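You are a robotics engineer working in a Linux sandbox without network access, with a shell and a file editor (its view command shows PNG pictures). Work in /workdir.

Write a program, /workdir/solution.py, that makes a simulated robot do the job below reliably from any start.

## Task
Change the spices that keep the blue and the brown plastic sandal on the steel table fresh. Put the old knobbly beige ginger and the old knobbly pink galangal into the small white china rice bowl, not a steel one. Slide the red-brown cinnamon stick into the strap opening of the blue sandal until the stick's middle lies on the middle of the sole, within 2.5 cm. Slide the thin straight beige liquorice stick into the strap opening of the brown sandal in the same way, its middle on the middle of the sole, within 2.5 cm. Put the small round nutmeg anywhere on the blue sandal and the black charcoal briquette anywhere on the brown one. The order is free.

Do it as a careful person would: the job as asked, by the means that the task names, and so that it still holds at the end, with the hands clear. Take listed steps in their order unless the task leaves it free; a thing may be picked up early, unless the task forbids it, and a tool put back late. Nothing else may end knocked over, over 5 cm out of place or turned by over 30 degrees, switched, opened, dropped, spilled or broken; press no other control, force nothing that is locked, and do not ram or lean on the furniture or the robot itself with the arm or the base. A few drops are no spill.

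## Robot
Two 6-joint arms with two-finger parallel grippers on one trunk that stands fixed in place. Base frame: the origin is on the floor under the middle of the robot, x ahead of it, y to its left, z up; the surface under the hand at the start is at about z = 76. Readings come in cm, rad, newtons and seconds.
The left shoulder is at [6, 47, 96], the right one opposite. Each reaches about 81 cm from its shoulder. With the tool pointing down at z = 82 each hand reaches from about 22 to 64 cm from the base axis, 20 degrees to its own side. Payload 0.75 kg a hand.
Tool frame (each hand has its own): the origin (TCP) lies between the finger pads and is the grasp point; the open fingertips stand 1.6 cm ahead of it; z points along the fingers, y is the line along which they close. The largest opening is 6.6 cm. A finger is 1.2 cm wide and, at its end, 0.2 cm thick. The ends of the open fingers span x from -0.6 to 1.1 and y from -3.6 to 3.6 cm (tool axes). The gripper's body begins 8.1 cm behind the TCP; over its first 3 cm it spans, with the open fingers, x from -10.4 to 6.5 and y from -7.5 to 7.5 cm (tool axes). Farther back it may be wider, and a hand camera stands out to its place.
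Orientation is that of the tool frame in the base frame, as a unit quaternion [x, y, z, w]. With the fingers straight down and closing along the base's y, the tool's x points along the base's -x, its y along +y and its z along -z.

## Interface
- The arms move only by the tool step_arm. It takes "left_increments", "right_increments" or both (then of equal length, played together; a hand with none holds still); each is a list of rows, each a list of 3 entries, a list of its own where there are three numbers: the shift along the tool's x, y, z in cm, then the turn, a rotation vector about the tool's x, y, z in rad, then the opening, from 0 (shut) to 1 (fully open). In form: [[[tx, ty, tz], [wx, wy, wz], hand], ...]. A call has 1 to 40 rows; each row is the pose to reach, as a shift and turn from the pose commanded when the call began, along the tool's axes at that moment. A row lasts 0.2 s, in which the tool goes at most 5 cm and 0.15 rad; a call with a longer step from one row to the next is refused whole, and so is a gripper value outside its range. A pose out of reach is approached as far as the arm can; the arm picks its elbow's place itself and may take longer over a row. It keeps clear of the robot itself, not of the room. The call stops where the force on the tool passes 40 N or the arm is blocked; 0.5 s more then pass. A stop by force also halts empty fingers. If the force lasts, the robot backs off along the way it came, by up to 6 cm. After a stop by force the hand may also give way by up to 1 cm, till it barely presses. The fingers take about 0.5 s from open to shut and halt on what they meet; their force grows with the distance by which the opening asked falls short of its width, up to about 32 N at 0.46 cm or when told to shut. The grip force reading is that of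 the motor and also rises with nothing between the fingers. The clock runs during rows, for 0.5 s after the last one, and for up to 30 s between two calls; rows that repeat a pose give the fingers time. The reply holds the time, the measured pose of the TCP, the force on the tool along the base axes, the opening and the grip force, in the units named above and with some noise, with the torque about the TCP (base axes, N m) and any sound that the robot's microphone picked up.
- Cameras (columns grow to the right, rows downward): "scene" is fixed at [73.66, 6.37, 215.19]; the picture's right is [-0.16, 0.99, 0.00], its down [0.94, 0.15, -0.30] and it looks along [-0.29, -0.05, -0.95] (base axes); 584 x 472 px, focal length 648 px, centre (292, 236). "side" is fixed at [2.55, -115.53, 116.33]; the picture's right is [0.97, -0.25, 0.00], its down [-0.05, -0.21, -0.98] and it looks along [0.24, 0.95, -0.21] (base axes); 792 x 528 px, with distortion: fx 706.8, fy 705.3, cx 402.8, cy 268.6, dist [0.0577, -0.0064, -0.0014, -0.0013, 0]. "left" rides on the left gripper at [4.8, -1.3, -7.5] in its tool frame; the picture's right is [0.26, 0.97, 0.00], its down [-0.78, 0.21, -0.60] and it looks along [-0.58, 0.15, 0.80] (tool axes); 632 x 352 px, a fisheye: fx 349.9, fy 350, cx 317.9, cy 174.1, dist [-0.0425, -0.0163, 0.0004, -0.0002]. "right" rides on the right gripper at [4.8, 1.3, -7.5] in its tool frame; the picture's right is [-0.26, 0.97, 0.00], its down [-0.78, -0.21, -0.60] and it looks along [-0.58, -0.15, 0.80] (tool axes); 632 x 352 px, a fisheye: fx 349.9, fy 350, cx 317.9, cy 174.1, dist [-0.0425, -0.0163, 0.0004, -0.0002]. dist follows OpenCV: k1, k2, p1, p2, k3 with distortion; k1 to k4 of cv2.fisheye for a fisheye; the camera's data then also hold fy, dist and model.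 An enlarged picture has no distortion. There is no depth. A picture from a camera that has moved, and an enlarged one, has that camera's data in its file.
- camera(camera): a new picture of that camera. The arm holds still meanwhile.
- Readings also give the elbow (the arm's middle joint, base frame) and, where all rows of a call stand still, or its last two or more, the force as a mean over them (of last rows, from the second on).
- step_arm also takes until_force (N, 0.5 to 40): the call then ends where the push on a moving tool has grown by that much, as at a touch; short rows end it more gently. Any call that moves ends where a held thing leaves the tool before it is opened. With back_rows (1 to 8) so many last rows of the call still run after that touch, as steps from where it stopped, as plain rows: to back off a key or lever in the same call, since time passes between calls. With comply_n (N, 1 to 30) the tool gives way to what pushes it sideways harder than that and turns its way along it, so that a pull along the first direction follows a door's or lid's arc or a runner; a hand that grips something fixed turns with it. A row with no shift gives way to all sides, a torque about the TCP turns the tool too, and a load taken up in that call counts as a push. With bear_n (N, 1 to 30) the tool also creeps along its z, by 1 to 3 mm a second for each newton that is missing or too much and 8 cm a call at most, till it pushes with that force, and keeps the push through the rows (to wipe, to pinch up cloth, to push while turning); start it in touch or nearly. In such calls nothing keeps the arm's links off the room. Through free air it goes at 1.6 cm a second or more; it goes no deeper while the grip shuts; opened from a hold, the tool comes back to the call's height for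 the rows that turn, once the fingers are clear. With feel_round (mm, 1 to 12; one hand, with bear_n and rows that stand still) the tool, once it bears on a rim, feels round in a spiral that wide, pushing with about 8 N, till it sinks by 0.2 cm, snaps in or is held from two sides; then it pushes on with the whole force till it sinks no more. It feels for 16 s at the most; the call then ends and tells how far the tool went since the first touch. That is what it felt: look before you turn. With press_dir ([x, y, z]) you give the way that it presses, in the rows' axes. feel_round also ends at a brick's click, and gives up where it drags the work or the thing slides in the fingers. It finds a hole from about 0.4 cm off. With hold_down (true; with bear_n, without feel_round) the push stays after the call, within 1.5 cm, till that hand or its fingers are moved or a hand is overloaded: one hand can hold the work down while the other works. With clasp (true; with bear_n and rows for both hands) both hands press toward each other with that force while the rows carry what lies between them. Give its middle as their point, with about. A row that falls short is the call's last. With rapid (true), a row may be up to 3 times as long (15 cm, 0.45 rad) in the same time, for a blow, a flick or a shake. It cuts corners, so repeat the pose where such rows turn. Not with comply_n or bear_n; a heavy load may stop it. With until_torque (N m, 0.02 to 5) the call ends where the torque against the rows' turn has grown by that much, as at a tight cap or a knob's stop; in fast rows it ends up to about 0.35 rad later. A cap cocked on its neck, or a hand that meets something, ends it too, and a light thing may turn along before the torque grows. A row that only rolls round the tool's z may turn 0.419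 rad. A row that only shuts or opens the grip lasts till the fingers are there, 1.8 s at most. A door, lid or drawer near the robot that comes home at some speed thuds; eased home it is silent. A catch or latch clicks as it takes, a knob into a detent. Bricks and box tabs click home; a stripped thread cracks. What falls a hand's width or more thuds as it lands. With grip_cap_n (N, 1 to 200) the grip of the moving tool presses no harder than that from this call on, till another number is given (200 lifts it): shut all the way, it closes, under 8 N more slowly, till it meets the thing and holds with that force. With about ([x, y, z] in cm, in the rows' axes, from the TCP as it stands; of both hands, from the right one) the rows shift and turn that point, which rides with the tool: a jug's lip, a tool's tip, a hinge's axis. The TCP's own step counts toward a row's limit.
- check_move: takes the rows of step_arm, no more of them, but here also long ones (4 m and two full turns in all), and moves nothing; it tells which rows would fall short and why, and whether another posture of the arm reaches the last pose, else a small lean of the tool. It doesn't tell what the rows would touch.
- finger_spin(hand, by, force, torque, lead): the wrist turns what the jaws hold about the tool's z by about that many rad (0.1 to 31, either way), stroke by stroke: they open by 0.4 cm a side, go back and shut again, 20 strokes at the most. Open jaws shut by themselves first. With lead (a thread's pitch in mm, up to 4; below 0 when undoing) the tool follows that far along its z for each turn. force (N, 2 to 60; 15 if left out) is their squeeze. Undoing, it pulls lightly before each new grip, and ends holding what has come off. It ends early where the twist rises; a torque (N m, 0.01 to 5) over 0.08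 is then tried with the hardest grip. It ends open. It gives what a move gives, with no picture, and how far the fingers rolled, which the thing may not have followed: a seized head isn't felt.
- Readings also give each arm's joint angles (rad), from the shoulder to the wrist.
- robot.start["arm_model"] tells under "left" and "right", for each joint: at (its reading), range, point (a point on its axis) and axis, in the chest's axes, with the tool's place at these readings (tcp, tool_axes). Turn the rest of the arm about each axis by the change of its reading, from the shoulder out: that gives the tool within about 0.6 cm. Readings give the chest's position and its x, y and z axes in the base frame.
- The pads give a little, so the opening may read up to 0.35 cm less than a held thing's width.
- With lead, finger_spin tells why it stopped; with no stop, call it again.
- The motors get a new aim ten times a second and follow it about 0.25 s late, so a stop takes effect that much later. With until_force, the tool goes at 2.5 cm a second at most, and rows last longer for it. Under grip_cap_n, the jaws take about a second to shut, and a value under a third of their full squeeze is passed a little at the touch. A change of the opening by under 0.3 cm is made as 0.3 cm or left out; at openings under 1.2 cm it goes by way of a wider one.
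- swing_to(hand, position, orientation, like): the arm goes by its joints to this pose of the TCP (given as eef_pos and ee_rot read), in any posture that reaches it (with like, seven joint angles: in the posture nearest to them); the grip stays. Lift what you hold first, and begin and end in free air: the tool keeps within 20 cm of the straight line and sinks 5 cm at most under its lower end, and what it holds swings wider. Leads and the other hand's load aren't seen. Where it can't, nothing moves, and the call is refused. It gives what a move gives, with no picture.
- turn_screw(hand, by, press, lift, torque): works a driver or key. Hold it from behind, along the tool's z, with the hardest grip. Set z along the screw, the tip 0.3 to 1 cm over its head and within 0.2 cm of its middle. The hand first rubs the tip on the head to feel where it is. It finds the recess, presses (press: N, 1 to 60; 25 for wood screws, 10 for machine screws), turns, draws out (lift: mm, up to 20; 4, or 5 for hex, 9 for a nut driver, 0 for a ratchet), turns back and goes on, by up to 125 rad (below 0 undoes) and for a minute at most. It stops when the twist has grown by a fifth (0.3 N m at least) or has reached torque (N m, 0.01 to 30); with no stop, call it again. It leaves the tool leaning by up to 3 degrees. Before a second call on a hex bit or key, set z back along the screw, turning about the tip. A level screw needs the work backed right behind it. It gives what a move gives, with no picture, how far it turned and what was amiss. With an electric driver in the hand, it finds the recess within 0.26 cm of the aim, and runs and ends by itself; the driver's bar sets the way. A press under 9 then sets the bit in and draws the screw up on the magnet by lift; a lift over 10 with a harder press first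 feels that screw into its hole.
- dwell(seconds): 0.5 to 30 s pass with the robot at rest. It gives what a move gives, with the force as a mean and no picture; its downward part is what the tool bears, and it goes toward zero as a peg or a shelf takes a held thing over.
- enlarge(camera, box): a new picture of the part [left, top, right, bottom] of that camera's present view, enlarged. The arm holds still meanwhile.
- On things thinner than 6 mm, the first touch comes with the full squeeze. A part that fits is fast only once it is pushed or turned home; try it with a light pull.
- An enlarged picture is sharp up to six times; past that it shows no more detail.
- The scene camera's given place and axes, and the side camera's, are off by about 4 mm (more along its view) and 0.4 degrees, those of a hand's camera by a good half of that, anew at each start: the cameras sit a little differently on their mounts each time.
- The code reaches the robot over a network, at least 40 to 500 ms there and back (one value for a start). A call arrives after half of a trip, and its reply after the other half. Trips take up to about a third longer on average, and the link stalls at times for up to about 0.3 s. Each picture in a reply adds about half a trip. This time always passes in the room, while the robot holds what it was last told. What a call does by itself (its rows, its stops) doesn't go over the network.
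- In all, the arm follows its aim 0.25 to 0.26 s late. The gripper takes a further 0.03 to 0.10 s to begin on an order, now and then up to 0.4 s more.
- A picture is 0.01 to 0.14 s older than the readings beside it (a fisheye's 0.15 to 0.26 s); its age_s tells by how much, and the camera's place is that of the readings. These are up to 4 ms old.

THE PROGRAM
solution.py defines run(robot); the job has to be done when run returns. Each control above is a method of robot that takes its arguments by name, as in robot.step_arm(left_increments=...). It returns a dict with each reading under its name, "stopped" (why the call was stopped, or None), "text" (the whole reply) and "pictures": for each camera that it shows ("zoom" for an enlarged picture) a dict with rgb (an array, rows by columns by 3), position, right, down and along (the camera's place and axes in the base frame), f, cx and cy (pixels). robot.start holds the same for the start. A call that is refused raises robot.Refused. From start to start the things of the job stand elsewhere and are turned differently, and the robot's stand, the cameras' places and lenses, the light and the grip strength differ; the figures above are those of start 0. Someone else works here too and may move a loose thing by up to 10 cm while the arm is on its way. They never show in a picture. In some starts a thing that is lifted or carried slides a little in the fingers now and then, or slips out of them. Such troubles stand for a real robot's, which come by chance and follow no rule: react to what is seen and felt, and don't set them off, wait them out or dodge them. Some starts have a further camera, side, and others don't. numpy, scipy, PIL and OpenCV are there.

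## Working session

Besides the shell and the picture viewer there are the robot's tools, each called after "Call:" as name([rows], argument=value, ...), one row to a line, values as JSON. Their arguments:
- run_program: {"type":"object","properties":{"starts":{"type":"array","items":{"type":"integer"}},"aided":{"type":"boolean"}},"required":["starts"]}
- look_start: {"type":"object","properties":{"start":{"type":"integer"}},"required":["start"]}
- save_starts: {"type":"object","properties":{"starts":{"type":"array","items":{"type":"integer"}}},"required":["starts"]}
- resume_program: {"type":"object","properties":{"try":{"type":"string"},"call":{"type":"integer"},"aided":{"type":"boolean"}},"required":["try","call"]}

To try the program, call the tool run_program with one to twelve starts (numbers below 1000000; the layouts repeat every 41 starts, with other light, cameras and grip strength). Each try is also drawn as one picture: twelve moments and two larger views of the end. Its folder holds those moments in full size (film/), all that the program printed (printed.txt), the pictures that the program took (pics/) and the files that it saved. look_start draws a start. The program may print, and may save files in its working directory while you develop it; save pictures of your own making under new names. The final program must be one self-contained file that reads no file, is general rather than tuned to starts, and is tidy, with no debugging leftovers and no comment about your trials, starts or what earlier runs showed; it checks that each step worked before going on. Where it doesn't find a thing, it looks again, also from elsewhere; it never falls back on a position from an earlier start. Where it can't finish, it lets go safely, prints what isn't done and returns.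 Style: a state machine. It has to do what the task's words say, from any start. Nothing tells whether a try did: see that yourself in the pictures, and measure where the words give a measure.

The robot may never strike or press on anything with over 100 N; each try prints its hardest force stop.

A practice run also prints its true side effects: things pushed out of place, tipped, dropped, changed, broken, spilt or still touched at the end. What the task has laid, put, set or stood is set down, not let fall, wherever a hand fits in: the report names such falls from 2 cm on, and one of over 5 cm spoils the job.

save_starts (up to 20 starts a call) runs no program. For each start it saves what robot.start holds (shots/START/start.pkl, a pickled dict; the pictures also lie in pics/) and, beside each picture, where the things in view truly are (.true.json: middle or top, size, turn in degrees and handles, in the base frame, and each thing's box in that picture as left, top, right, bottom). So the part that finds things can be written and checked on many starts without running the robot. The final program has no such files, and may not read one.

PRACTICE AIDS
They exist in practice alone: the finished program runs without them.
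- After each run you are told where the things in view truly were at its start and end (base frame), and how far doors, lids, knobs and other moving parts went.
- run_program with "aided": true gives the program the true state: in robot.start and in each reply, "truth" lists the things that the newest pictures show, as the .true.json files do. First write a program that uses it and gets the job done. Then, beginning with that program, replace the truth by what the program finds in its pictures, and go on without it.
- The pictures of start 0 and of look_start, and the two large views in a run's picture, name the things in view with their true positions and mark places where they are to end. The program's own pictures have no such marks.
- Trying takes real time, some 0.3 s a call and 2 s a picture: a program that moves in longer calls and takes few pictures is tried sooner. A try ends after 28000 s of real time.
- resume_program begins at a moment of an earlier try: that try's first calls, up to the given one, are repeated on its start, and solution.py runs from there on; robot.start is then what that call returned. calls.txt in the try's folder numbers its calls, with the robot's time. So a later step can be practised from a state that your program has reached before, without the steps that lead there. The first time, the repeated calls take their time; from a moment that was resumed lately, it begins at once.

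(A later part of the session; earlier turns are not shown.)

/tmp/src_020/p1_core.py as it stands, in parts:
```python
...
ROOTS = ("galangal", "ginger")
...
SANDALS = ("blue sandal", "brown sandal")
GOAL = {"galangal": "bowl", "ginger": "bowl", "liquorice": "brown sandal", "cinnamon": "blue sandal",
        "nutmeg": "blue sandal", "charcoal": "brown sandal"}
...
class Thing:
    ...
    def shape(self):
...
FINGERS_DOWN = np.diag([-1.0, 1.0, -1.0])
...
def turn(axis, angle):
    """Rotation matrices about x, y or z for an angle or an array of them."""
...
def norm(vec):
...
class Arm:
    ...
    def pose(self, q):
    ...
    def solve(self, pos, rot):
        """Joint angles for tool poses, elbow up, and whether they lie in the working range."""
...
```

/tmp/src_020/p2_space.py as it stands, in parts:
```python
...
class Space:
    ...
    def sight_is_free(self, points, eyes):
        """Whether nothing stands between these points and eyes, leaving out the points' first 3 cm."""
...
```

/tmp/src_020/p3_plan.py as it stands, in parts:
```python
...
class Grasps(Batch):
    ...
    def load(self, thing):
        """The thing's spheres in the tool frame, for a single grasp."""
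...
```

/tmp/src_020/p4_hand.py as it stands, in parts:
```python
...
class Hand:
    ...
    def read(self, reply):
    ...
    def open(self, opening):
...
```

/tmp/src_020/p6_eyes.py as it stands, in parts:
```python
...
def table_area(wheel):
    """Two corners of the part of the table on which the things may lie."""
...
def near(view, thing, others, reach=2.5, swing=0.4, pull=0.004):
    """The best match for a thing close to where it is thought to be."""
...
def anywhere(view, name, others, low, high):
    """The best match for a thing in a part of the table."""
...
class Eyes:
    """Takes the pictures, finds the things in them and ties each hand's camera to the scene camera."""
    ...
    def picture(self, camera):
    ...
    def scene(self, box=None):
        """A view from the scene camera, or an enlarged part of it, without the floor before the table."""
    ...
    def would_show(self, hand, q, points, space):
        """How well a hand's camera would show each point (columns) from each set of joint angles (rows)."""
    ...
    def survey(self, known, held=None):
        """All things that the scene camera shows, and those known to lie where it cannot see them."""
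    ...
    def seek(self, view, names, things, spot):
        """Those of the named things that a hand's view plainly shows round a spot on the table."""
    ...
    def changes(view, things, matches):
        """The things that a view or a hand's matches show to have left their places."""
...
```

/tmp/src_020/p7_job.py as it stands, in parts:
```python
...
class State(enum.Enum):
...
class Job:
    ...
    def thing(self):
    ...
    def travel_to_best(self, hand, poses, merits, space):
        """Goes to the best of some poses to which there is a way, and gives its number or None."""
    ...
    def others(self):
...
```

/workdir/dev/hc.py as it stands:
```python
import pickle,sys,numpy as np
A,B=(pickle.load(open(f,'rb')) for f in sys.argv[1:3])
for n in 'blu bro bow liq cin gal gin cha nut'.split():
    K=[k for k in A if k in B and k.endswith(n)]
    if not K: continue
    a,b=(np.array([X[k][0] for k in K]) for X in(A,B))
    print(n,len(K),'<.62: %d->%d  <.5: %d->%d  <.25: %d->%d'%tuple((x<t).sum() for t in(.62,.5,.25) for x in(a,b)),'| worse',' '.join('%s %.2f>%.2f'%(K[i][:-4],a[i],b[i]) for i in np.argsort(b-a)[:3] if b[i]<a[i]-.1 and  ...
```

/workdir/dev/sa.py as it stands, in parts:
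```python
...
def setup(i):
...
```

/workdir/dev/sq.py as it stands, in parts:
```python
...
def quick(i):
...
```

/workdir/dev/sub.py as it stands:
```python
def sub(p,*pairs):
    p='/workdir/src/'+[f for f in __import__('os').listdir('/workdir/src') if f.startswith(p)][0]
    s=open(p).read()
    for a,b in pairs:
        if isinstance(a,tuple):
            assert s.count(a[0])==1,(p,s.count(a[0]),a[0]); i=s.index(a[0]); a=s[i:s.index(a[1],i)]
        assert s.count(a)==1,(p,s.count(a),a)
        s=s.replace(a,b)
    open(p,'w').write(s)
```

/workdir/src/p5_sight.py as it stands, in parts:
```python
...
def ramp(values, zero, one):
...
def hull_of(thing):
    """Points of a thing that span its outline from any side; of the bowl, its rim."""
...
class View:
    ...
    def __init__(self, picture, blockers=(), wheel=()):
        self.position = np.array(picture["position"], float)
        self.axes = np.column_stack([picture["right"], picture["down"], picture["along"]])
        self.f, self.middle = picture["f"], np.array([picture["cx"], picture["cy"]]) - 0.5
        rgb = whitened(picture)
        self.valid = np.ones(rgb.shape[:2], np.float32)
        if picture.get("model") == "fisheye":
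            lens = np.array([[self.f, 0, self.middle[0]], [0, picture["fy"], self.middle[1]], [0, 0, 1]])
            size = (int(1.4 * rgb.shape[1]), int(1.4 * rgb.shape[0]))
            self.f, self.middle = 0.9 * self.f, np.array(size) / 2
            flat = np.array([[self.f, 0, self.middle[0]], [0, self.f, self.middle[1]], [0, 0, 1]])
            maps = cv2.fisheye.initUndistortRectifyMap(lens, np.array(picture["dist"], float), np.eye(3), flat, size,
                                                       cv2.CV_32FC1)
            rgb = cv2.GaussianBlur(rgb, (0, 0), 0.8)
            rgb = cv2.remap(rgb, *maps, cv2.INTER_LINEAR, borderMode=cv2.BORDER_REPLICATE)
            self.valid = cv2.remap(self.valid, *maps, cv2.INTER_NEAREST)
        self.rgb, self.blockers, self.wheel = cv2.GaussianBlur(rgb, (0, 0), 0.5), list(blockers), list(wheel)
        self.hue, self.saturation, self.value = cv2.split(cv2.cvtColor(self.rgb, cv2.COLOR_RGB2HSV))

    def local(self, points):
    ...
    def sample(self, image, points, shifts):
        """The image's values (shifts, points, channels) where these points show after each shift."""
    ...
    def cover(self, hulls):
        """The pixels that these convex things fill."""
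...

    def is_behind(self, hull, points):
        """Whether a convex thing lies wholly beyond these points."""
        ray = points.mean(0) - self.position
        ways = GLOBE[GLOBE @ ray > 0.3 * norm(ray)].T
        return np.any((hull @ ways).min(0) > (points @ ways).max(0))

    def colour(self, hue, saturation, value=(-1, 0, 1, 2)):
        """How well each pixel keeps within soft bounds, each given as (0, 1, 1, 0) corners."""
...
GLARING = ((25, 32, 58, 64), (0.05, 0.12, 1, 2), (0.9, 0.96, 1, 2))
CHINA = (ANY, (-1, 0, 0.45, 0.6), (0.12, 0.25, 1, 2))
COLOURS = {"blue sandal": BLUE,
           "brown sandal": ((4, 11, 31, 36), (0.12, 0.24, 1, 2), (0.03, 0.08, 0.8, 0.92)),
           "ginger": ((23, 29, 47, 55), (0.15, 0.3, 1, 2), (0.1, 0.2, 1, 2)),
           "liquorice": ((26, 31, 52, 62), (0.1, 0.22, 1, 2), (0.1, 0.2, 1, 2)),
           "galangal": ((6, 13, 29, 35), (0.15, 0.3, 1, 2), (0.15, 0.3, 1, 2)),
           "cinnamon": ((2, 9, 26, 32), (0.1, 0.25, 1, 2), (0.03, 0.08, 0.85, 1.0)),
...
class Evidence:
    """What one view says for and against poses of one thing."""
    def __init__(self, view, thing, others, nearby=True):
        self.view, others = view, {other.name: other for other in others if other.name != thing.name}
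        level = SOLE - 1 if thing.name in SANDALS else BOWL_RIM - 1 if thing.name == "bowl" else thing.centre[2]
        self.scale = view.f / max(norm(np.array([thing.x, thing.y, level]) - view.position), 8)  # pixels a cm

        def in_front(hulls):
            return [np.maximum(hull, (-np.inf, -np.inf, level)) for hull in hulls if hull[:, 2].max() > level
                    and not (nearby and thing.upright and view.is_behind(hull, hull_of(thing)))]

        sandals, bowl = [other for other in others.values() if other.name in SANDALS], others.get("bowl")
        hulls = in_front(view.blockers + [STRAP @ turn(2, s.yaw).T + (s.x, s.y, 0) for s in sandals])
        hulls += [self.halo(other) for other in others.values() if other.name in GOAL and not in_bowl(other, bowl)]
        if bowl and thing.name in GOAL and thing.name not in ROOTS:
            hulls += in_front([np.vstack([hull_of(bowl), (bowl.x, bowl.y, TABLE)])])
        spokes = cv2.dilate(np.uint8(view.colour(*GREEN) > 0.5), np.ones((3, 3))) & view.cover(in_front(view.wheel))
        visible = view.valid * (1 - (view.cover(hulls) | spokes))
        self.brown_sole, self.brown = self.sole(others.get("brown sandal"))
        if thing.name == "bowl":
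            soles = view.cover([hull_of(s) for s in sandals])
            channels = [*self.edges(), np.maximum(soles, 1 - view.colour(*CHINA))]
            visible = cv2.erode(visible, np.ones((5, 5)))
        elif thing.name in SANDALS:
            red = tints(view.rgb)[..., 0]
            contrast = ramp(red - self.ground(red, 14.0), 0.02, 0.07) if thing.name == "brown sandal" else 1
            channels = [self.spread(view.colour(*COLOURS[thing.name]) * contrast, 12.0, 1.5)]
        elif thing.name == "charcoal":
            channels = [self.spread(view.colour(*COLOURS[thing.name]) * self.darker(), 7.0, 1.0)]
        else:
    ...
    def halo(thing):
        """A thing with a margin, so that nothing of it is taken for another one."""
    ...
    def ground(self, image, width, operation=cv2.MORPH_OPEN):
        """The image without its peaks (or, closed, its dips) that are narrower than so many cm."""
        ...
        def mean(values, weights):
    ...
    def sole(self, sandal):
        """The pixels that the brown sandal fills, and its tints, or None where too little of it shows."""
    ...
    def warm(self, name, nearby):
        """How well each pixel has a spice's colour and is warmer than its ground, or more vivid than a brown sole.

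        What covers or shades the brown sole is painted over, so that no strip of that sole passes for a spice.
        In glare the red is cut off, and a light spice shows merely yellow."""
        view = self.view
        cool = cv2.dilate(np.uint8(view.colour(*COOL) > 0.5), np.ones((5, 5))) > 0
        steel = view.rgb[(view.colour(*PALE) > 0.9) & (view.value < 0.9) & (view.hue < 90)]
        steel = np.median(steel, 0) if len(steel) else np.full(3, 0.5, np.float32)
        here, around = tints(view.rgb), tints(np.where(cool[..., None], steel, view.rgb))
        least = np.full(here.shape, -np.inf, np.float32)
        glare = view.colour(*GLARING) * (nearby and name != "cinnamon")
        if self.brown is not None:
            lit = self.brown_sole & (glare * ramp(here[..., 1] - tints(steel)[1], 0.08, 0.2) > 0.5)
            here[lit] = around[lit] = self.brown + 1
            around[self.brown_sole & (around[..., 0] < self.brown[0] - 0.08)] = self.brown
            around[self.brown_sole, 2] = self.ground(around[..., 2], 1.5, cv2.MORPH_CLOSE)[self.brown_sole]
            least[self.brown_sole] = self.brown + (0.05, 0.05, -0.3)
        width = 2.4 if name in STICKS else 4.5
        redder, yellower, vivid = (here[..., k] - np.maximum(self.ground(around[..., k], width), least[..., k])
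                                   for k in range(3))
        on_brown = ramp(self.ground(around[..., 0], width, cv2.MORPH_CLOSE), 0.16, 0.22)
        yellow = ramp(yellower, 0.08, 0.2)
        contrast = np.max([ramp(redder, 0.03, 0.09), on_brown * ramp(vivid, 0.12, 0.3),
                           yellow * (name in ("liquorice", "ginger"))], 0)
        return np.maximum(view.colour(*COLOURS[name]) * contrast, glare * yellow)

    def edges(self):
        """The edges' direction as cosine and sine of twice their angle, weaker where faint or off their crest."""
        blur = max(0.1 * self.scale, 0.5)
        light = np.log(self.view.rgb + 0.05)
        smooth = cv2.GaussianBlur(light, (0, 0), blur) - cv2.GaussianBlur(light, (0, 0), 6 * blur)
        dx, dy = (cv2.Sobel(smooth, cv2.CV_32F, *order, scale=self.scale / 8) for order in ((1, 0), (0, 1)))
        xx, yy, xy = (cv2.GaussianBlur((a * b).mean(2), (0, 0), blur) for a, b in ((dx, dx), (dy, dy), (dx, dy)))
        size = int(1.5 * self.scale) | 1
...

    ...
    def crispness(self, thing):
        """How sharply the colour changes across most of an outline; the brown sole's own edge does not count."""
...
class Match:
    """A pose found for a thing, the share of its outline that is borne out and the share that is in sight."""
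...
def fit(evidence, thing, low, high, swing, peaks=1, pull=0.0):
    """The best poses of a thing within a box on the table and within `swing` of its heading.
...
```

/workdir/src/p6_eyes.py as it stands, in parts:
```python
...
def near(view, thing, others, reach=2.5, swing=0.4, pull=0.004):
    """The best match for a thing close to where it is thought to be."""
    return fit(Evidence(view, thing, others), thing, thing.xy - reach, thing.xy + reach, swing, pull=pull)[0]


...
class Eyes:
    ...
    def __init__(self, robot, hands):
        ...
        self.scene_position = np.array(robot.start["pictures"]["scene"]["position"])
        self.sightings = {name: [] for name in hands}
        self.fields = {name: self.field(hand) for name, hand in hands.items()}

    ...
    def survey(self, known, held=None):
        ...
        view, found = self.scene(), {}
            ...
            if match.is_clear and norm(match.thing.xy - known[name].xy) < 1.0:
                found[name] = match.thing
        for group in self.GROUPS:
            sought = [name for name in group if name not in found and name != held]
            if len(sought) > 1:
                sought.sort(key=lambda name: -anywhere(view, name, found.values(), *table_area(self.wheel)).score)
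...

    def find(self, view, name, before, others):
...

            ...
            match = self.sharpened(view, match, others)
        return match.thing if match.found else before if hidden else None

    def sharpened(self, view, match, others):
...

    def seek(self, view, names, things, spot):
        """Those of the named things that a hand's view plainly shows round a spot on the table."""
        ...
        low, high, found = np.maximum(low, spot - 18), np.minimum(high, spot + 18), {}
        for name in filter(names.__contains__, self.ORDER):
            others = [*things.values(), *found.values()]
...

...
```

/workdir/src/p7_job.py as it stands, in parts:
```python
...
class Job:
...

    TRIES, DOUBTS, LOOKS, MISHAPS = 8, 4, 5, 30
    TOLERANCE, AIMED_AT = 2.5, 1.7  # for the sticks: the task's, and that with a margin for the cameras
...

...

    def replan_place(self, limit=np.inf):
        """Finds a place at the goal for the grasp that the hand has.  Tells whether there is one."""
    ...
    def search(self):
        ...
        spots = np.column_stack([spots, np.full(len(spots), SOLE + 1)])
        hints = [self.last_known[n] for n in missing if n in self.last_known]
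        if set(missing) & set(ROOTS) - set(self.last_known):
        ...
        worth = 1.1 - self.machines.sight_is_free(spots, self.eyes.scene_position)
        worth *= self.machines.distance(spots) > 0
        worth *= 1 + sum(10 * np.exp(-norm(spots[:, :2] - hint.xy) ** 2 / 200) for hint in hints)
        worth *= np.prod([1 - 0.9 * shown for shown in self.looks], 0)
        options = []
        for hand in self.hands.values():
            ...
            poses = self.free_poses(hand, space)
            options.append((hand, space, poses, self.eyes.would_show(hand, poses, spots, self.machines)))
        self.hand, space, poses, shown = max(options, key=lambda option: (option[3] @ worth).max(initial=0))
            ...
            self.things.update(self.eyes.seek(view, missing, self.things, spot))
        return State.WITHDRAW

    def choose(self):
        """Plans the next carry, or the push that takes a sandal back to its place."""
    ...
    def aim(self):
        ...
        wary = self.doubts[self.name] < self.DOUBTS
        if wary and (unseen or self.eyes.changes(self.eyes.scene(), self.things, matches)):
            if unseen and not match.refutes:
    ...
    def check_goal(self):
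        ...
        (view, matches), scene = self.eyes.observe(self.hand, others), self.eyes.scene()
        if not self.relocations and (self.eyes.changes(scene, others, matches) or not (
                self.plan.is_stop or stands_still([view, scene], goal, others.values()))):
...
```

View /workdir/view/a.png

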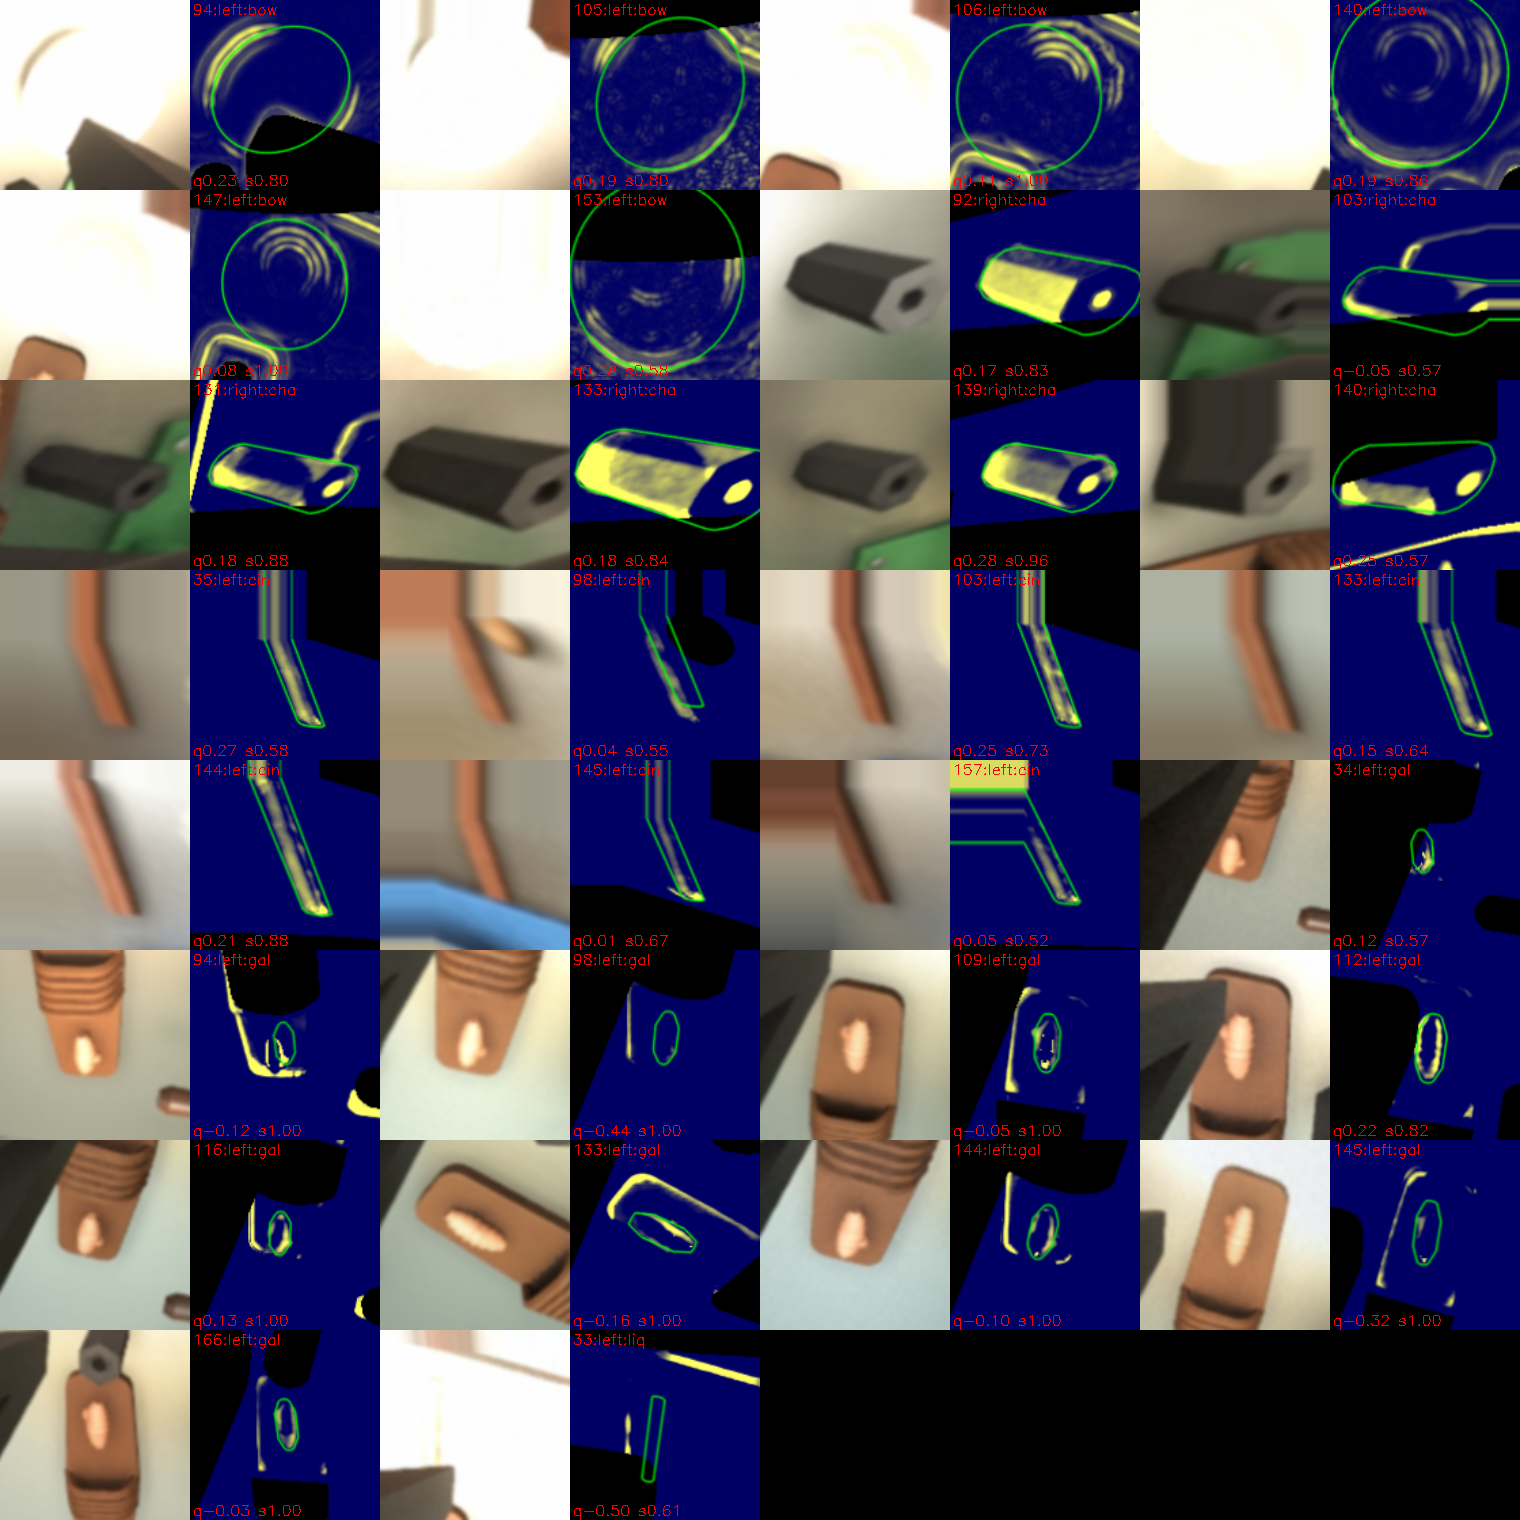

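```bash
cd /workdir; grep -n "class Thing" -B2 -A22 src/p1_core.py; grep -n "sure" src/p[1-4]*.py; python - <<'E'
exec(open('/workdir/dev/sub.py').read())
sub('p5',
('''        self.valid = np.ones(rgb.shape[:2], np.float32)
        if picture.get("model") == "fisheye":''','''        self.valid, self.is_fixed = np.ones(rgb.shape[:2], np.float32), picture.get("model") != "fisheye"
        if not self.is_fixed:'''),
('''    def is_behind(self, hull, points):''','''    def burnt_out(self, points):
        """For each point, whether the picture is burnt out there."""
        return self.sample(self.rgb, points, np.zeros((1, 2)))[0].min(1) > 0.94

    def is_behind(self, hull, points):'''),
('''        self.scale = view.f / max(norm(np.array([thing.x, thing.y, level]) - view.position), 8)  # pixels a cm
''','''        ray = view.local(np.array([thing.x, thing.y, level]))
        depth = max(ray[2], 0.5 * norm(ray)) ** 1.5 / norm(ray) ** 0.5 if nearby else view.position[2] - level
        self.scale = view.f / max(depth, 8)  # pixels a cm
'''),
(('''        glare = view.colour(*GLARING) * (nearby''','''            around[self.brown_sole & (around'''),'''        if self.brown is not None:
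'''),
(('''        yellow = ramp(yellower, 0.08, 0.2)''','''    def edges'''),'''        yellow, light = ramp(yellower, 0.08, 0.2), np.log(view.rgb[..., 1] + 0.02)
        lighter = self.brown_sole * ramp(light - self.ground(light, width), 0.12, 0.28) * ramp(view.value, 0.7, 0.85)
        contrast = np.max([ramp(redder, 0.03, 0.09), on_brown * ramp(vivid, 0.12, 0.3), lighter,
                           yellow * (name in ("liquorice", "ginger"))], 0)
        glaring = np.maximum(yellow, lighter) * (name != "cinnamon") if nearby else lighter * (name == "galangal")
        return np.maximum(view.colour(*COLOURS[name]) * contrast, view.colour(*GLARING) * glaring)

'''),
('''is warmer than its ground, or more vivid than a brown sole.''','''is warmer than its ground, or brighter than a brown sole.'''))
sub('p6',
('''    """The best match for a thing close to where it is thought to be."""
    return fit(Evidence(view, thing, others), thing, thing.xy - reach, thing.xy + reach, swing, pull=pull)[0]
''','''    """The best match for a thing close to where it is thought to be; an empty one if the view is blind to it."""
    match, = fit(Evidence(view, thing, others), thing, thing.xy - reach, thing.xy + reach, swing, pull=pull)
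    blind = thing.faint if view.is_fixed else thing.name in LIGHT and view.burnt_out(hull_of(thing)).mean() > 0.4
    return Match(thing, 0.0, 0.0) if blind and not match.found else match
'''),
('''        self.sightings = {name: [] for name in hands}
''','''        self.sightings, self.guesses = {name: [] for name in hands}, {}
'''),
('''        return match.thing if match.found else before if hidden else None
''','''        self.guesses[name] = match.thing
        return match.thing if match.found else before if hidden else None
'''),
(('''    def seek(self''','''        for name in filter(names.__contains__'''),'''    def seek(self, view, names, things, spots):
        """Those of the named things that a hand's view plainly shows among some spots on the table."""
        low, high = table_area(self.wheel)
        low, high, found = np.maximum(low, spots.min(0) - 3), np.minimum(high, spots.max(0) + 3), {}
'''),
('''                found[name] = match.thing
        return found

    def observe''','''                found[name] = replace(match.thing, faint=True)
        return found

    def observe'''))
sub('p7',
('TRIES, DOUBTS, LOOKS, MISHAPS = 8, 4, 5, 30','TRIES, DOUBTS, LOOKS, MISHAPS = 8, 4, 8, 30'),
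(('''        hints = [self.last_known[n]''','''        worth *= self.machines.distance'''),'''        hints = [known[n] for known in (self.last_known, self.eyes.guesses) for n in missing if n in known]
        if set(missing) & set(ROOTS) - set(self.last_known):
            hints += [self.things[s] for s in SANDALS if s in self.things]
        worth = 1.2 - self.machines.sight_is_free(spots, self.eyes.scene_position)
        worth += 0.5 * self.eyes.scene().burnt_out(spots)
'''),
('''        worth *= np.prod([1 - 0.9 * shown for shown in self.looks], 0)
''','''        worth *= np.prod([1 - 0.8 * shown for shown, _ in self.looks], 0)
'''),
(('''            options.append((hand, space''','''        return State.WITHDRAW

    def choose'''),'''            shown = self.eyes.would_show(hand, poses, spots, self.machines)
            fresh = np.prod([ramp(norm(hand.arm.pose(poses)[0] - was), 0, 15) for _, was in self.looks], 0)
            options.append((hand, space, poses, shown, fresh * (shown @ worth)))
        self.hand, space, poses, shown, merits = max(options, key=lambda option: option[-1].max(initial=0))
        best = self.travel_to_best(self.hand, poses, merits, space)
        if best is None or not shown[best].any():
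            self.looks.append((np.zeros(len(spots)), self.hand.pose[0]))
        else:
            view, _ = self.eyes.observe(self.hand, self.things)
            self.looks.append((shown[best] * ~view.burnt_out(spots), self.hand.pose[0]))
            self.things.update(self.eyes.seek(view, missing, self.things, spots[shown[best] > 0, :2]))
'''),
('''    def replan_place(self''','''    def has_changed(self, scene, things, matches):
        """Whether a thing has left its place; one that only a hand's camera had shown has then to be found anew."""
        gone = self.eyes.changes(scene, things, matches)
        self.things.update({name: replace(things[name], sure=False) for name in gone if things[name].faint})
        return bool(gone)

    def replan_place(self'''),
('(unseen or self.eyes.changes(self.eyes.scene(), self.things, matches))','(self.has_changed(self.eyes.scene(), self.things, matches) or unseen)'),
('(self.eyes.changes(scene, others, matches) or not (','(self.has_changed(scene, others, matches) or not ('))
E
grep -n "^ROOTS\|^STICKS\|^SANDALS" src/p1_core.py
```

```text
58-
59-@dataclass(frozen=True)
60:class Thing:
61-    """Where a thing lies: its middle, its heading and the height of what it rests on.
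62-
63-    A thing that is only expected there, and was not seen there yet, is not `sure`."""
64-    name: str
65-    x: float
66-    y: float
67-    yaw: float = 0.0
68-    floor: float = TABLE
69-    fallen: bool = False
70-    sure: bool = True
71-
72-    @property
73-    def shape(self):
74-        return FALLEN_CHARCOAL if self.fallen else SHAPES[self.name]
75-
76-    @property
77-    def upright(self):
78-        return self.name == "charcoal" and not self.fallen
79-
80-    @property
81-    def xy(self):
82-        return np.array([self.x, self.y])
src/p1_core.py:63:    A thing that is only expected there, and was not seen there yet, is not `sure`."""
src/p1_core.py:70:    sure: bool = True
src/p3_plan.py:63:        thing = replace(thing, x=self.pos[0], y=self.pos[1], yaw=np.arctan2(self.rot[1, 0], self.rot[0, 0]), sure=False)
src/p3_plan.py:229:    return {name: replace(t, x=t.x + dx, y=t.y + dy, sure=False) if name == sandal.name or bearer_of(t, [sandal]) else t
33:ROOTS = ("galangal", "ginger")
34:STICKS = ("liquorice", "cinnamon")
35:SANDALS = ("blue sandal", "brown sandal")
```

```bash
cd /workdir; python - <<'E'
exec(open('/workdir/dev/sub.py').read())
sub('p1',('''    A thing that is only expected there, and was not seen there yet, is not `sure`."""''','''    A thing that is only expected there, and was not seen there yet, is not `sure`.  One that a hand's camera found
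    where the scene camera does not make it out is `faint`."""'''),
('''    sure: bool = True
''','''    sure: bool = True
    faint: bool = False
'''),
('''SANDALS = ("blue sandal", "brown sandal")
''','''SANDALS = ("blue sandal", "brown sandal")
LIGHT = ROOTS + ("liquorice", "nutmeg", "bowl")  # these can be lost in glare
'''))
sub('p3',('''        thing = replace(thing, x=self.pos[0], y=self.pos[1], yaw=np.arctan2(self.rot[1, 0], self.rot[0, 0]), sure=False)
''','''        yaw = np.arctan2(self.rot[1, 0], self.rot[0, 0])
        thing = replace(thing, x=self.pos[0], y=self.pos[1], yaw=yaw, sure=False, faint=False)
'''))
E
export OMP_NUM_THREADS=1; time ( python dev/sq.py x & python dev/hq.py /tmp/hs_new.pkl starts; wait ); python dev/hc.py /tmp/hs_old.pkl /tmp/hs_new.pkl
```

```text
blu 107 med 0.99 off 0.22 156:0.83 26:0.91 151:0.92 11:0.92 110:0.93 154:0.93 28:0.93 17:0.94 22:0.94 | crisp 
bro 106 med 1.00 off 0.20 144:0.63 98:0.94 100:0.96 5:0.96 156:0.96 33:0.97 127:0.97 154:0.97 16:0.98 | crisp 
bow 46 med 0.90 off 0.36 144:0.70 166:0.74 145:0.74 124:0.77 104:0.81 156:0.82 165:0.82 9:0.84 17:0.84 | crisp 
liq 95 med 0.95 off 0.16 35:0.72 140:0.85 21:0.86 7:0.87 133:0.88 127:0.88 144:0.89 33:0.89 10:0.90 | crisp 
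cin 92 med 0.97 off 0.30 137:0.78 100:0.83 15:0.89 138:0.90 97:0.93 101:0.93 24:0.93 150:0.93 11:0.93 | crisp 
gal 106 med 0.94 off 0.42 5:0.82 127:0.87 111:0.87 24:0.89 156:0.89 140:0.90 91:0.91 88:0.91 87:0.91 | crisp 
gin 105 med 0.78 off 0.21 109:0.61 144:0.64 127:0.65 135:0.70 5:0.70 156:0.71 111:0.72 30:0.72 33:0.72 | crisp 
cha 97 med 0.96 off 0.25 144:0.73 31:0.73 135:0.77 148:0.82 26:0.84 94:0.84 29:0.86 127:0.87 24:0.87 | crisp 
nut 97 med 0.95 off 0.22 100:0.62 18:0.83 133:0.86 135:0.87 22:0.87 93:0.89 12:0.89 134:0.90 148:0.90 | crisp 156:0.21
blu 66 <.62: 0->0  <.5: 0->0  <.25: 0->0 | worse  | low 
bro 65 <.62: 3->0  <.5: 0->0  <.25: 0->0 | worse  | low 
bow 66 <.62: 8->6  <.5: 1->0  <.25: 0->0 | worse  | low 
liq 49 <.62: 7->0  <.5: 3->0  <.25: 0->0 | worse  | low 
cin 73 <.62: 10->0  <.5: 10->0  <.25: 6->0 | worse  | low 
gal 63 <.62: 23->0  <.5: 17->0  <.25: 10->0 | worse  | low 
gin 81 <.62: 10->5  <.5: 6->3  <.25: 1->0 | worse  | low 33:right 0.32 156:right 0.33 94:right 0.44
cha 81 <.62: 14->7  <.5: 9->2  <.25: 5->1 | worse  | low 92:right 0.16 140:right 0.46
nut 51 <.62: 1->1  <.5: 0->0  <.25: 0->0 | worse  | low 
real	4m17.142s
user	4m55.570s
sys	0m5.086s
```

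```bash
cd /workdir; export OMP_NUM_THREADS=1; (SRC=/tmp/src_020 python dev/hq.py /tmp/hr_old.pkl runs; python dev/hq.py /tmp/hr_new.pkl runs) > /tmp/hr.log 2>&1 &
cat runs/020_start33/pics/007_scene.json | head -c 600; echo; python dev/hb.py 33:right:gin 156:right:gin 94:right:gin 92:right:cha
cat > dev/s20.py <<'E'
"""Fresh surveys of an unlogged run's scene pictures with parked arms: s20.py folder start pic..."""
exec(open('/workdir/dev/sa.py').read().split("if __name__")[0])
import json
f=sys.argv[1]; eyes,T,hub=setup(int(sys.argv[2]))
for h in eyes.hands.values():
    side=-h.arm.sign; q=h.arm.solve(np.array([24, 43 * side, 103.0]), turn(2, side * np.radians(60)) @ FINGERS_DOWN)[0]; h.reading=q
for k in sys.argv[3:]:
    eyes.robot.pic=dict(eyes.robot.pic,file='%s/pics/%s_scene.png'%(f,k)); F=eyes.survey({}); v=eyes.scene()
    print(k,' '.join('%s(%.1f,%.1f q%.2f c%.2f)'%(n[:3],t.x,t.y,near(v,t,F.values(),.5).quality,Evidence(v,t,F.values()).crispness(t) if n in GOAL else 0) for n,t in F.items()),'| missing',[(n,eyes.guesses[n].xy) for n in Eyes.ORDER if n not in F])
E
python dev/s20.py runs/020_start33 33 007 190 301
```

```text
{"position": [54.76, -12.12, 180.71], "right": [0.1691, 0.9856, 0.0], "down": [0.9797, -0.1681, -0.1091], "along": [-0.1075, 0.0184, -0.994], "f": 444.7, "cx": 292.0, "cy": 236.0, "age_s": 0.049}
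33:right:gin h [45. 53. 60.] s [0.16 0.21 0.3 ] v [0.89 0.96 0.98]
156:right:gin h [41. 50. 59.] s [0.17 0.25 0.39] v [0.89 0.98 1.  ]
94:right:gin h [43. 54. 59.] s [0.2  0.26 0.37] v [0.88 0.98 0.99]
92:right:cha h [41. 43. 45.] s [0.11 0.13 0.13] v [0.21 0.27 0.52]
007 blu(68.7,-16.6 q0.99 c0.00) bro(56.4,-0.9 q0.96 c0.00) bow(40.8,19.3 q0.84 c0.00) cin(44.2,-41.8 q0.98 c1.02) gal(49.1,-1.0 q0.91 c0.27) gin(61.8,-14.1 q0.72 c0.56) cha(57.3,10.0 q0.97 c1.12) nut(46.6,-17.2 q0.90 c0.27) | missing [('liquorice', array([42.09, 18.74]))]
190 blu(68.7,-16.6 q0.99 c0.00) bro(56.4,-0.9 q0.96 c0.00) bow(40.8,19.3 q0.77 c0.00) cin(44.2,-41.8 q0.98 c1.01) gal(40.8,18.1 q0.77 c0.60) cha(57.3,10.0 q0.97 c1.11) nut(46.6,-17.2 q0.91 c0.27) | missing [('liquorice', array([75.27, 27.96])), ('ginger', array([57.81, 10.44]))]
301 blu(68.7,-16.4 q0.99 c0.00) bro(56.4,-0.9 q0.96 c0.00) bow(40.8,19.3 q0.77 c0.00) gal(40.8,18.1 q0.77 c0.59) cin(69.7,-16.9 q0.73 c0.78) cha(48.5,-1.1 q0.79 c0.26) nut(46.6,-17.2 q0.90 c0.27) | missing [('liquorice', array([75.05, 28.5 ])), ('ginger', array([44.85, -1.11]))]
```

View /workdir/view/a.png

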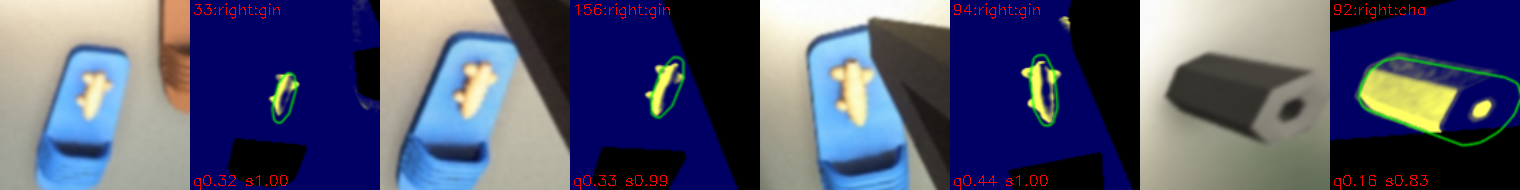

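```bash
cd /workdir; while pgrep -f hq.py >/dev/null; do sleep 5; done; cat /tmp/hr.log; python dev/hc.py /tmp/hr_old.pkl /tmp/hr_new.pkl
```

```text
blu 30 <.62: 1->1  <.5: 1->1  <.25: 0->0 | worse  | low 019_start41:103 0.36
bro 33 <.62: 1->1  <.5: 1->1  <.25: 0->0 | worse  | low 019_start53:113 0.44
liq 42 <.62: 1->0  <.5: 0->0  <.25: 0->0 | worse  | low 
cin 30 <.62: 1->0  <.5: 0->0  <.25: 0->0 | worse  | low 
gal 44 <.62: 7->1  <.5: 5->1  <.25: 3->1 | worse 016_start9:85 0.84>0.66 | low 016_start9:211 -0.01
gin 47 <.62: 3->0  <.5: 3->0  <.25: 2->0 | worse  | low 
cha 44 <.62: 25->17  <.5: 19->13  <.25: 11->8 | worse  | low 019_start53:165 -0.11 019_start53:172 -0.05 019_start53:184 -0.03
nut 42 <.62: 0->0  <.5: 0->0  <.25: 0->0 | worse  | low 
```

```bash
cd /workdir; python - <<'E'
exec(open('/workdir/dev/sub.py').read())
sub('p5',
('''        self.brown_sole, self.brown = self.sole(others.get("brown sandal"))
        if thing.name == "bowl":
            soles = view.cover([hull_of(s) for s in sandals])
            channels = [*self.edges(), np.maximum(soles, 1 - view.colour(*CHINA))]''','''        self.soles = view.cover([hull_of(s) for s in sandals])
        self.brown_sole, self.brown = self.sole(others.get("brown sandal"))
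        if thing.name == "bowl":
            channels = [*self.edges(), np.maximum(self.soles, 1 - view.colour(*CHINA))]'''),
(('''        yellow, light = ramp(yellower''','''    def edges'''),'''        yellow, is_beige = ramp(yellower, 0.08, 0.2), name in ("liquorice", "ginger")
        light = np.log(view.rgb[..., 1] + 0.02)
        lighter = self.soles * ramp(light - self.ground(light, width), 0.12, 0.28) * ramp(view.value, 0.7, 0.85)
        contrast = np.max([ramp(redder, 0.03, 0.09), on_brown * ramp(vivid, 0.12, 0.3), lighter, yellow * is_beige], 0)
        likely = name != "cinnamon" if nearby else np.where(self.brown_sole, name == "galangal", is_beige)
        glaring = likely * view.colour(*GLARING) * np.maximum(yellow, lighter)
        return np.maximum(view.colour(*COLOURS[name]) * contrast, glaring)

'''),
('or brighter than a brown sole.','or brighter than a sole.'))
E
cat > dev/fp.py <<'E'
"""The best false match for each small thing, with the true one masked."""
exec(open('/workdir/dev/sq.py').read().split("if __name__=='__main__':\n    with")[0])
def f1(i):
    v,T,wheel=quick(i); o=[]
    for n in GOAL:
        if n not in T: continue
        w=copy.copy(v); w.blockers=v.blockers; w.valid=v.valid*(1-cv2.dilate(v.cover([Evidence.halo(T[n])]),np.ones((5,5))))
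        m=anywhere(w,n,[t for k,t in T.items() if k!=n],*table_area(wheel))
        if m.score>.2 and m.quality>.42: o.append('%s %d(%.0f,%.0f)%.2f/%.2f'%(n[:3],i,*m.thing.xy,m.score,m.quality))
    return o
ids=sorted(int(i) for i in os.listdir('/workdir/shots'))
O=sorted(sum(map(f1,ids),[]))
for n in GOAL: print(n[:3],' '.join(o[4:] for o in O if o[:3]==n[:3]))
E
export OMP_NUM_THREADS=1; (SRC=/tmp/src_020 python dev/fp.py > /tmp/fp_old.txt 2>&1 &) ; (python dev/fp.py > /tmp/fp_new.txt 2>&1 &)
L=$(python -c "
import pickle
B=pickle.load(open('/tmp/hr_new.pkl','rb')); K=sorted([k for k in B if k.endswith('cha') and B[k][0]<.5]); 
seen=[];o=[]
for k in K:
    key=(k.split(':')[0],round(B[k][1],1))
    if key not in seen: seen.append(key); o.append(k)
print(' '.join(o[:8]))"); echo $L; python dev/rv.py $L | cut -c1-50
```

```text
016_start9:15:cha 017_start29:155:cha 017_start29:17:cha 017_start9:113:cha 017_start9:15:cha 019_start44:105:cha 019_start53:159:cha 019_start53:165:cha
016_start9:15:cha CALIBRATE {'blu': '1.0/0.8', 'br
017_start29:155:cha AIM {'bow': '0.8/0.4', 'cha': 
017_start29:17:cha CALIBRATE {'blu': '0.9/0.9', 'b
017_start9:113:cha CHECK_GOAL {'cha': '0.6/0.4', '
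017_start9:15:cha CALIBRATE {'blu': '1.0/0.8', 'br
019_start44:105:cha CHECK_GOAL {'bro': '1.0/0.2', 
019_start53:159:cha AIM {'bow': '0.6/0.3', 'cha': 
019_start53:165:cha AIM {'bow': '0.6/0.3', 'cha': 
```

View /workdir/view/a.png

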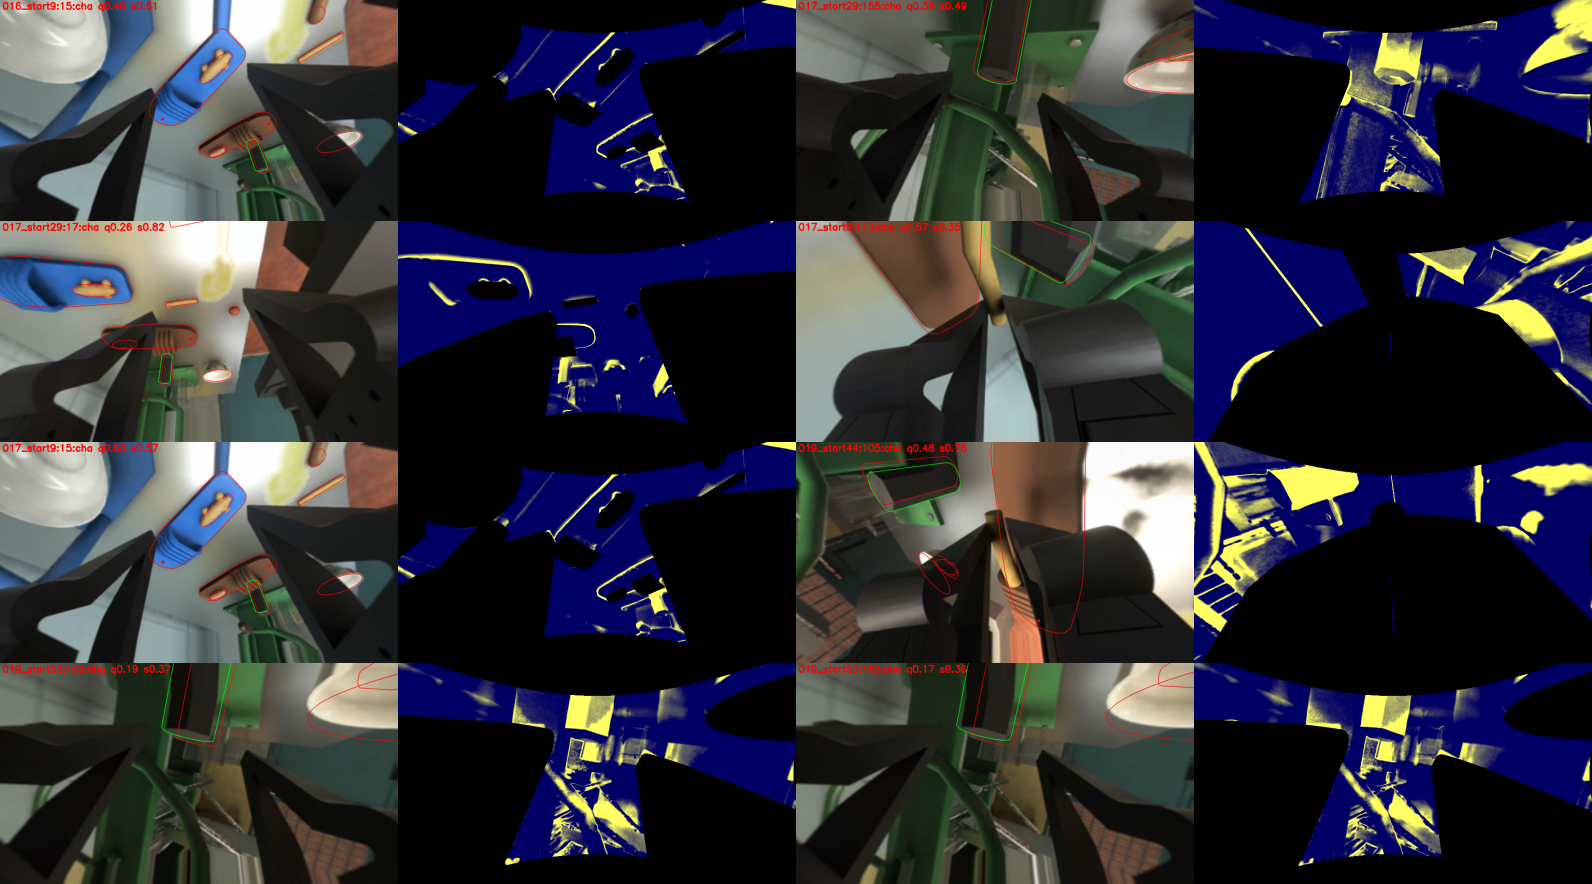

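```bash
cd /workdir; for i in $(seq 110); do pgrep -f fp.py >/dev/null || break; sleep 5; done; cat /tmp/fp_old.txt; echo; cat /tmp/fp_new.txt
```

```text
gal 112(26,-43)0.27/0.76 12(27,36)0.22/0.63 26(26,-35)0.22/0.87 27(31,-33)0.22/0.82
gin 24(34,-2)0.68/0.68 94(40,26)0.53/0.53
liq 141(78,29)0.23/0.50 83(33,-3)0.46/0.46 84(72,50)0.26/0.80
cin 10(25,54)0.23/0.59 35(27,33)0.42/0.65
nut 103(26,3)0.20/0.45 12(27,11)0.28/0.68 133(73,49)0.29/0.66 156(42,14)0.52/0.54 165(26,9)0.31/0.66 35(27,30)0.23/0.45
cha 108(59,-30)0.39/0.68 109(52,19)0.33/0.71 11(52,-19)0.25/0.59 112(39,5)0.25/0.63 113(51,9)0.27/0.59 114(76,34)0.27/0.53 123(47,25)0.26/0.53 125(48,36)0.23/0.47 126(45,3)0.34/0.78 128(58,-8)0.27/0.52 13(39,35)0.26/0.53 132(48,22)0.30/0.51 133(65,-28)0.25/0.64 135(47,34)0.24/0.84 137(59,-11)0.31/0.66 138(48,-50)0.30/0.58 139(51,19)0.21/0.45 14(39,26)0.23/0.46 140(37,3)0.21/0.55 141(55,-35)0.39/0.58 142(46,23)0.25/0.61 145(38,39)0.29/0.49 148(58,-39)0.32/0.57 149(35,19)0.23/0.54 15(43,24)0.21/0.81 150(52,19)0.22/0.58 151(49,-10)0.48/0.48 153(39,6)0.27/0.60 154(38,26)0.22/0.56 164(49,26)0.38/0.48 165(47,26)0.23/0.46 167(44,2)0.34/0.77 17(41,7)0.21/0.45 2(42,27)0.28/0.66 21(53,-37)0.26/0.48 26(66,-47)0.25/0.51 3(53,-44)0.22/0.48 33(81,32)0.28/0.87 34(51,-40)0.27/0.71 4(56,-18)0.22/0.47 5(48,36)0.38/0.48 85(52,24)0.24/0.55 86(48,34)0.28/0.67 87(62,33)0.22/0.53 88(47,34)0.23/0.57 9(55,2)0.30/0.69 91(48,18)0.27/0.55 94(40,29)0.21/0.58
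```

```bash
cd /workdir; for i in $(seq 110); do pgrep -f fp.py >/dev/null || break; sleep 5; done; cat /tmp/fp_new.txt
```

```text
gal 11(27,-24)0.20/0.62 112(26,-43)0.29/0.79 12(27,35)0.23/0.79 156(44,15)0.72/0.72 26(26,-35)0.22/0.86 35(27,32)0.23/0.46 9(26,22)0.27/0.70
gin 103(73,27)0.32/0.69 104(71,43)0.23/0.83 106(30,14)0.40/0.46 107(73,27)0.23/0.72 11(34,-3)0.51/0.51 133(34,-3)0.46/0.52 140(33,3)0.57/0.57 141(81,32)0.28/0.54 150(77,28)0.21/0.43 151(36,9)0.50/0.58 152(34,-4)0.70/0.70 156(44,16)0.69/0.69 16(43,-17)0.33/0.61 166(74,46)0.21/0.57 23(27,11)0.29/0.55 24(32,15)0.63/0.63 28(36,9)0.55/0.55 33(39,-18)0.69/0.69 35(34,-24)0.65/0.65 87(36,37)0.62/0.68 88(34,-2)0.33/0.48 94(41,28)0.70/0.70
liq 110(33,1)0.22/0.80 141(78,29)0.22/0.49 152(38,-2)0.47/0.65 156(44,16)0.41/0.46 16(40,-19)0.23/0.87 21(35,-19)0.20/0.45 24(34,-7)0.23/0.55 83(33,-3)0.50/0.50 90(76,22)0.22/0.53 94(37,-2)0.45/0.59
cin 10(25,54)0.31/0.77 35(27,33)0.32/0.52
nut 12(27,11)0.30/0.74 133(73,49)0.29/0.66 140(32,5)0.48/0.58 156(42,14)0.51/0.54 165(26,9)0.30/0.60 23(29,11)0.60/0.67 35(27,30)0.25/0.49 94(72,51)0.45/0.59
cha 0(35,-10)0.63/0.71 100(79,33)0.27/0.94 108(59,-30)0.39/0.68 109(52,19)0.35/0.75 11(52,-19)0.25/0.60 112(39,5)0.25/0.63 113(51,9)0.27/0.60 12(37,-3)0.44/0.48 123(47,25)0.23/0.48 125(48,-33)0.22/0.47 126(45,3)0.34/0.78 128(58,-8)0.26/0.50 131(40,-22)0.45/0.45 132(48,22)0.30/0.51 133(65,-28)0.25/0.64 137(59,-11)0.31/0.66 138(48,-50)0.30/0.59 139(51,19)0.23/0.48 14(39,26)0.21/0.42 140(37,2)0.24/0.56 141(55,-35)0.39/0.57 142(46,23)0.25/0.60 145(38,39)0.31/0.54 149(35,19)0.23/0.54 15(43,24)0.21/0.80 150(52,19)0.24/0.61 151(49,-10)0.48/0.48 153(39,6)0.27/0.60 154(38,26)0.21/0.54 164(49,26)0.39/0.48 165(47,26)0.23/0.45 167(44,2)0.34/0.77 17(41,7)0.21/0.45 2(42,27)0.27/0.64 20(52,19)0.26/0.50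 26(66,-47)0.26/0.52 3(53,-44)0.23/0.50 33(52,19)0.31/0.70 34(51,-40)0.27/0.71 4(56,-18)0.21/0.45 5(48,36)0.38/0.47 86(50,-11)0.26/0.61 87(62,33)0.22/0.52 88(47,34)0.25/0.61 9(37,-15)0.59/0.69 91(48,18)0.27/0.55 93(65,-30)0.28/0.62
```

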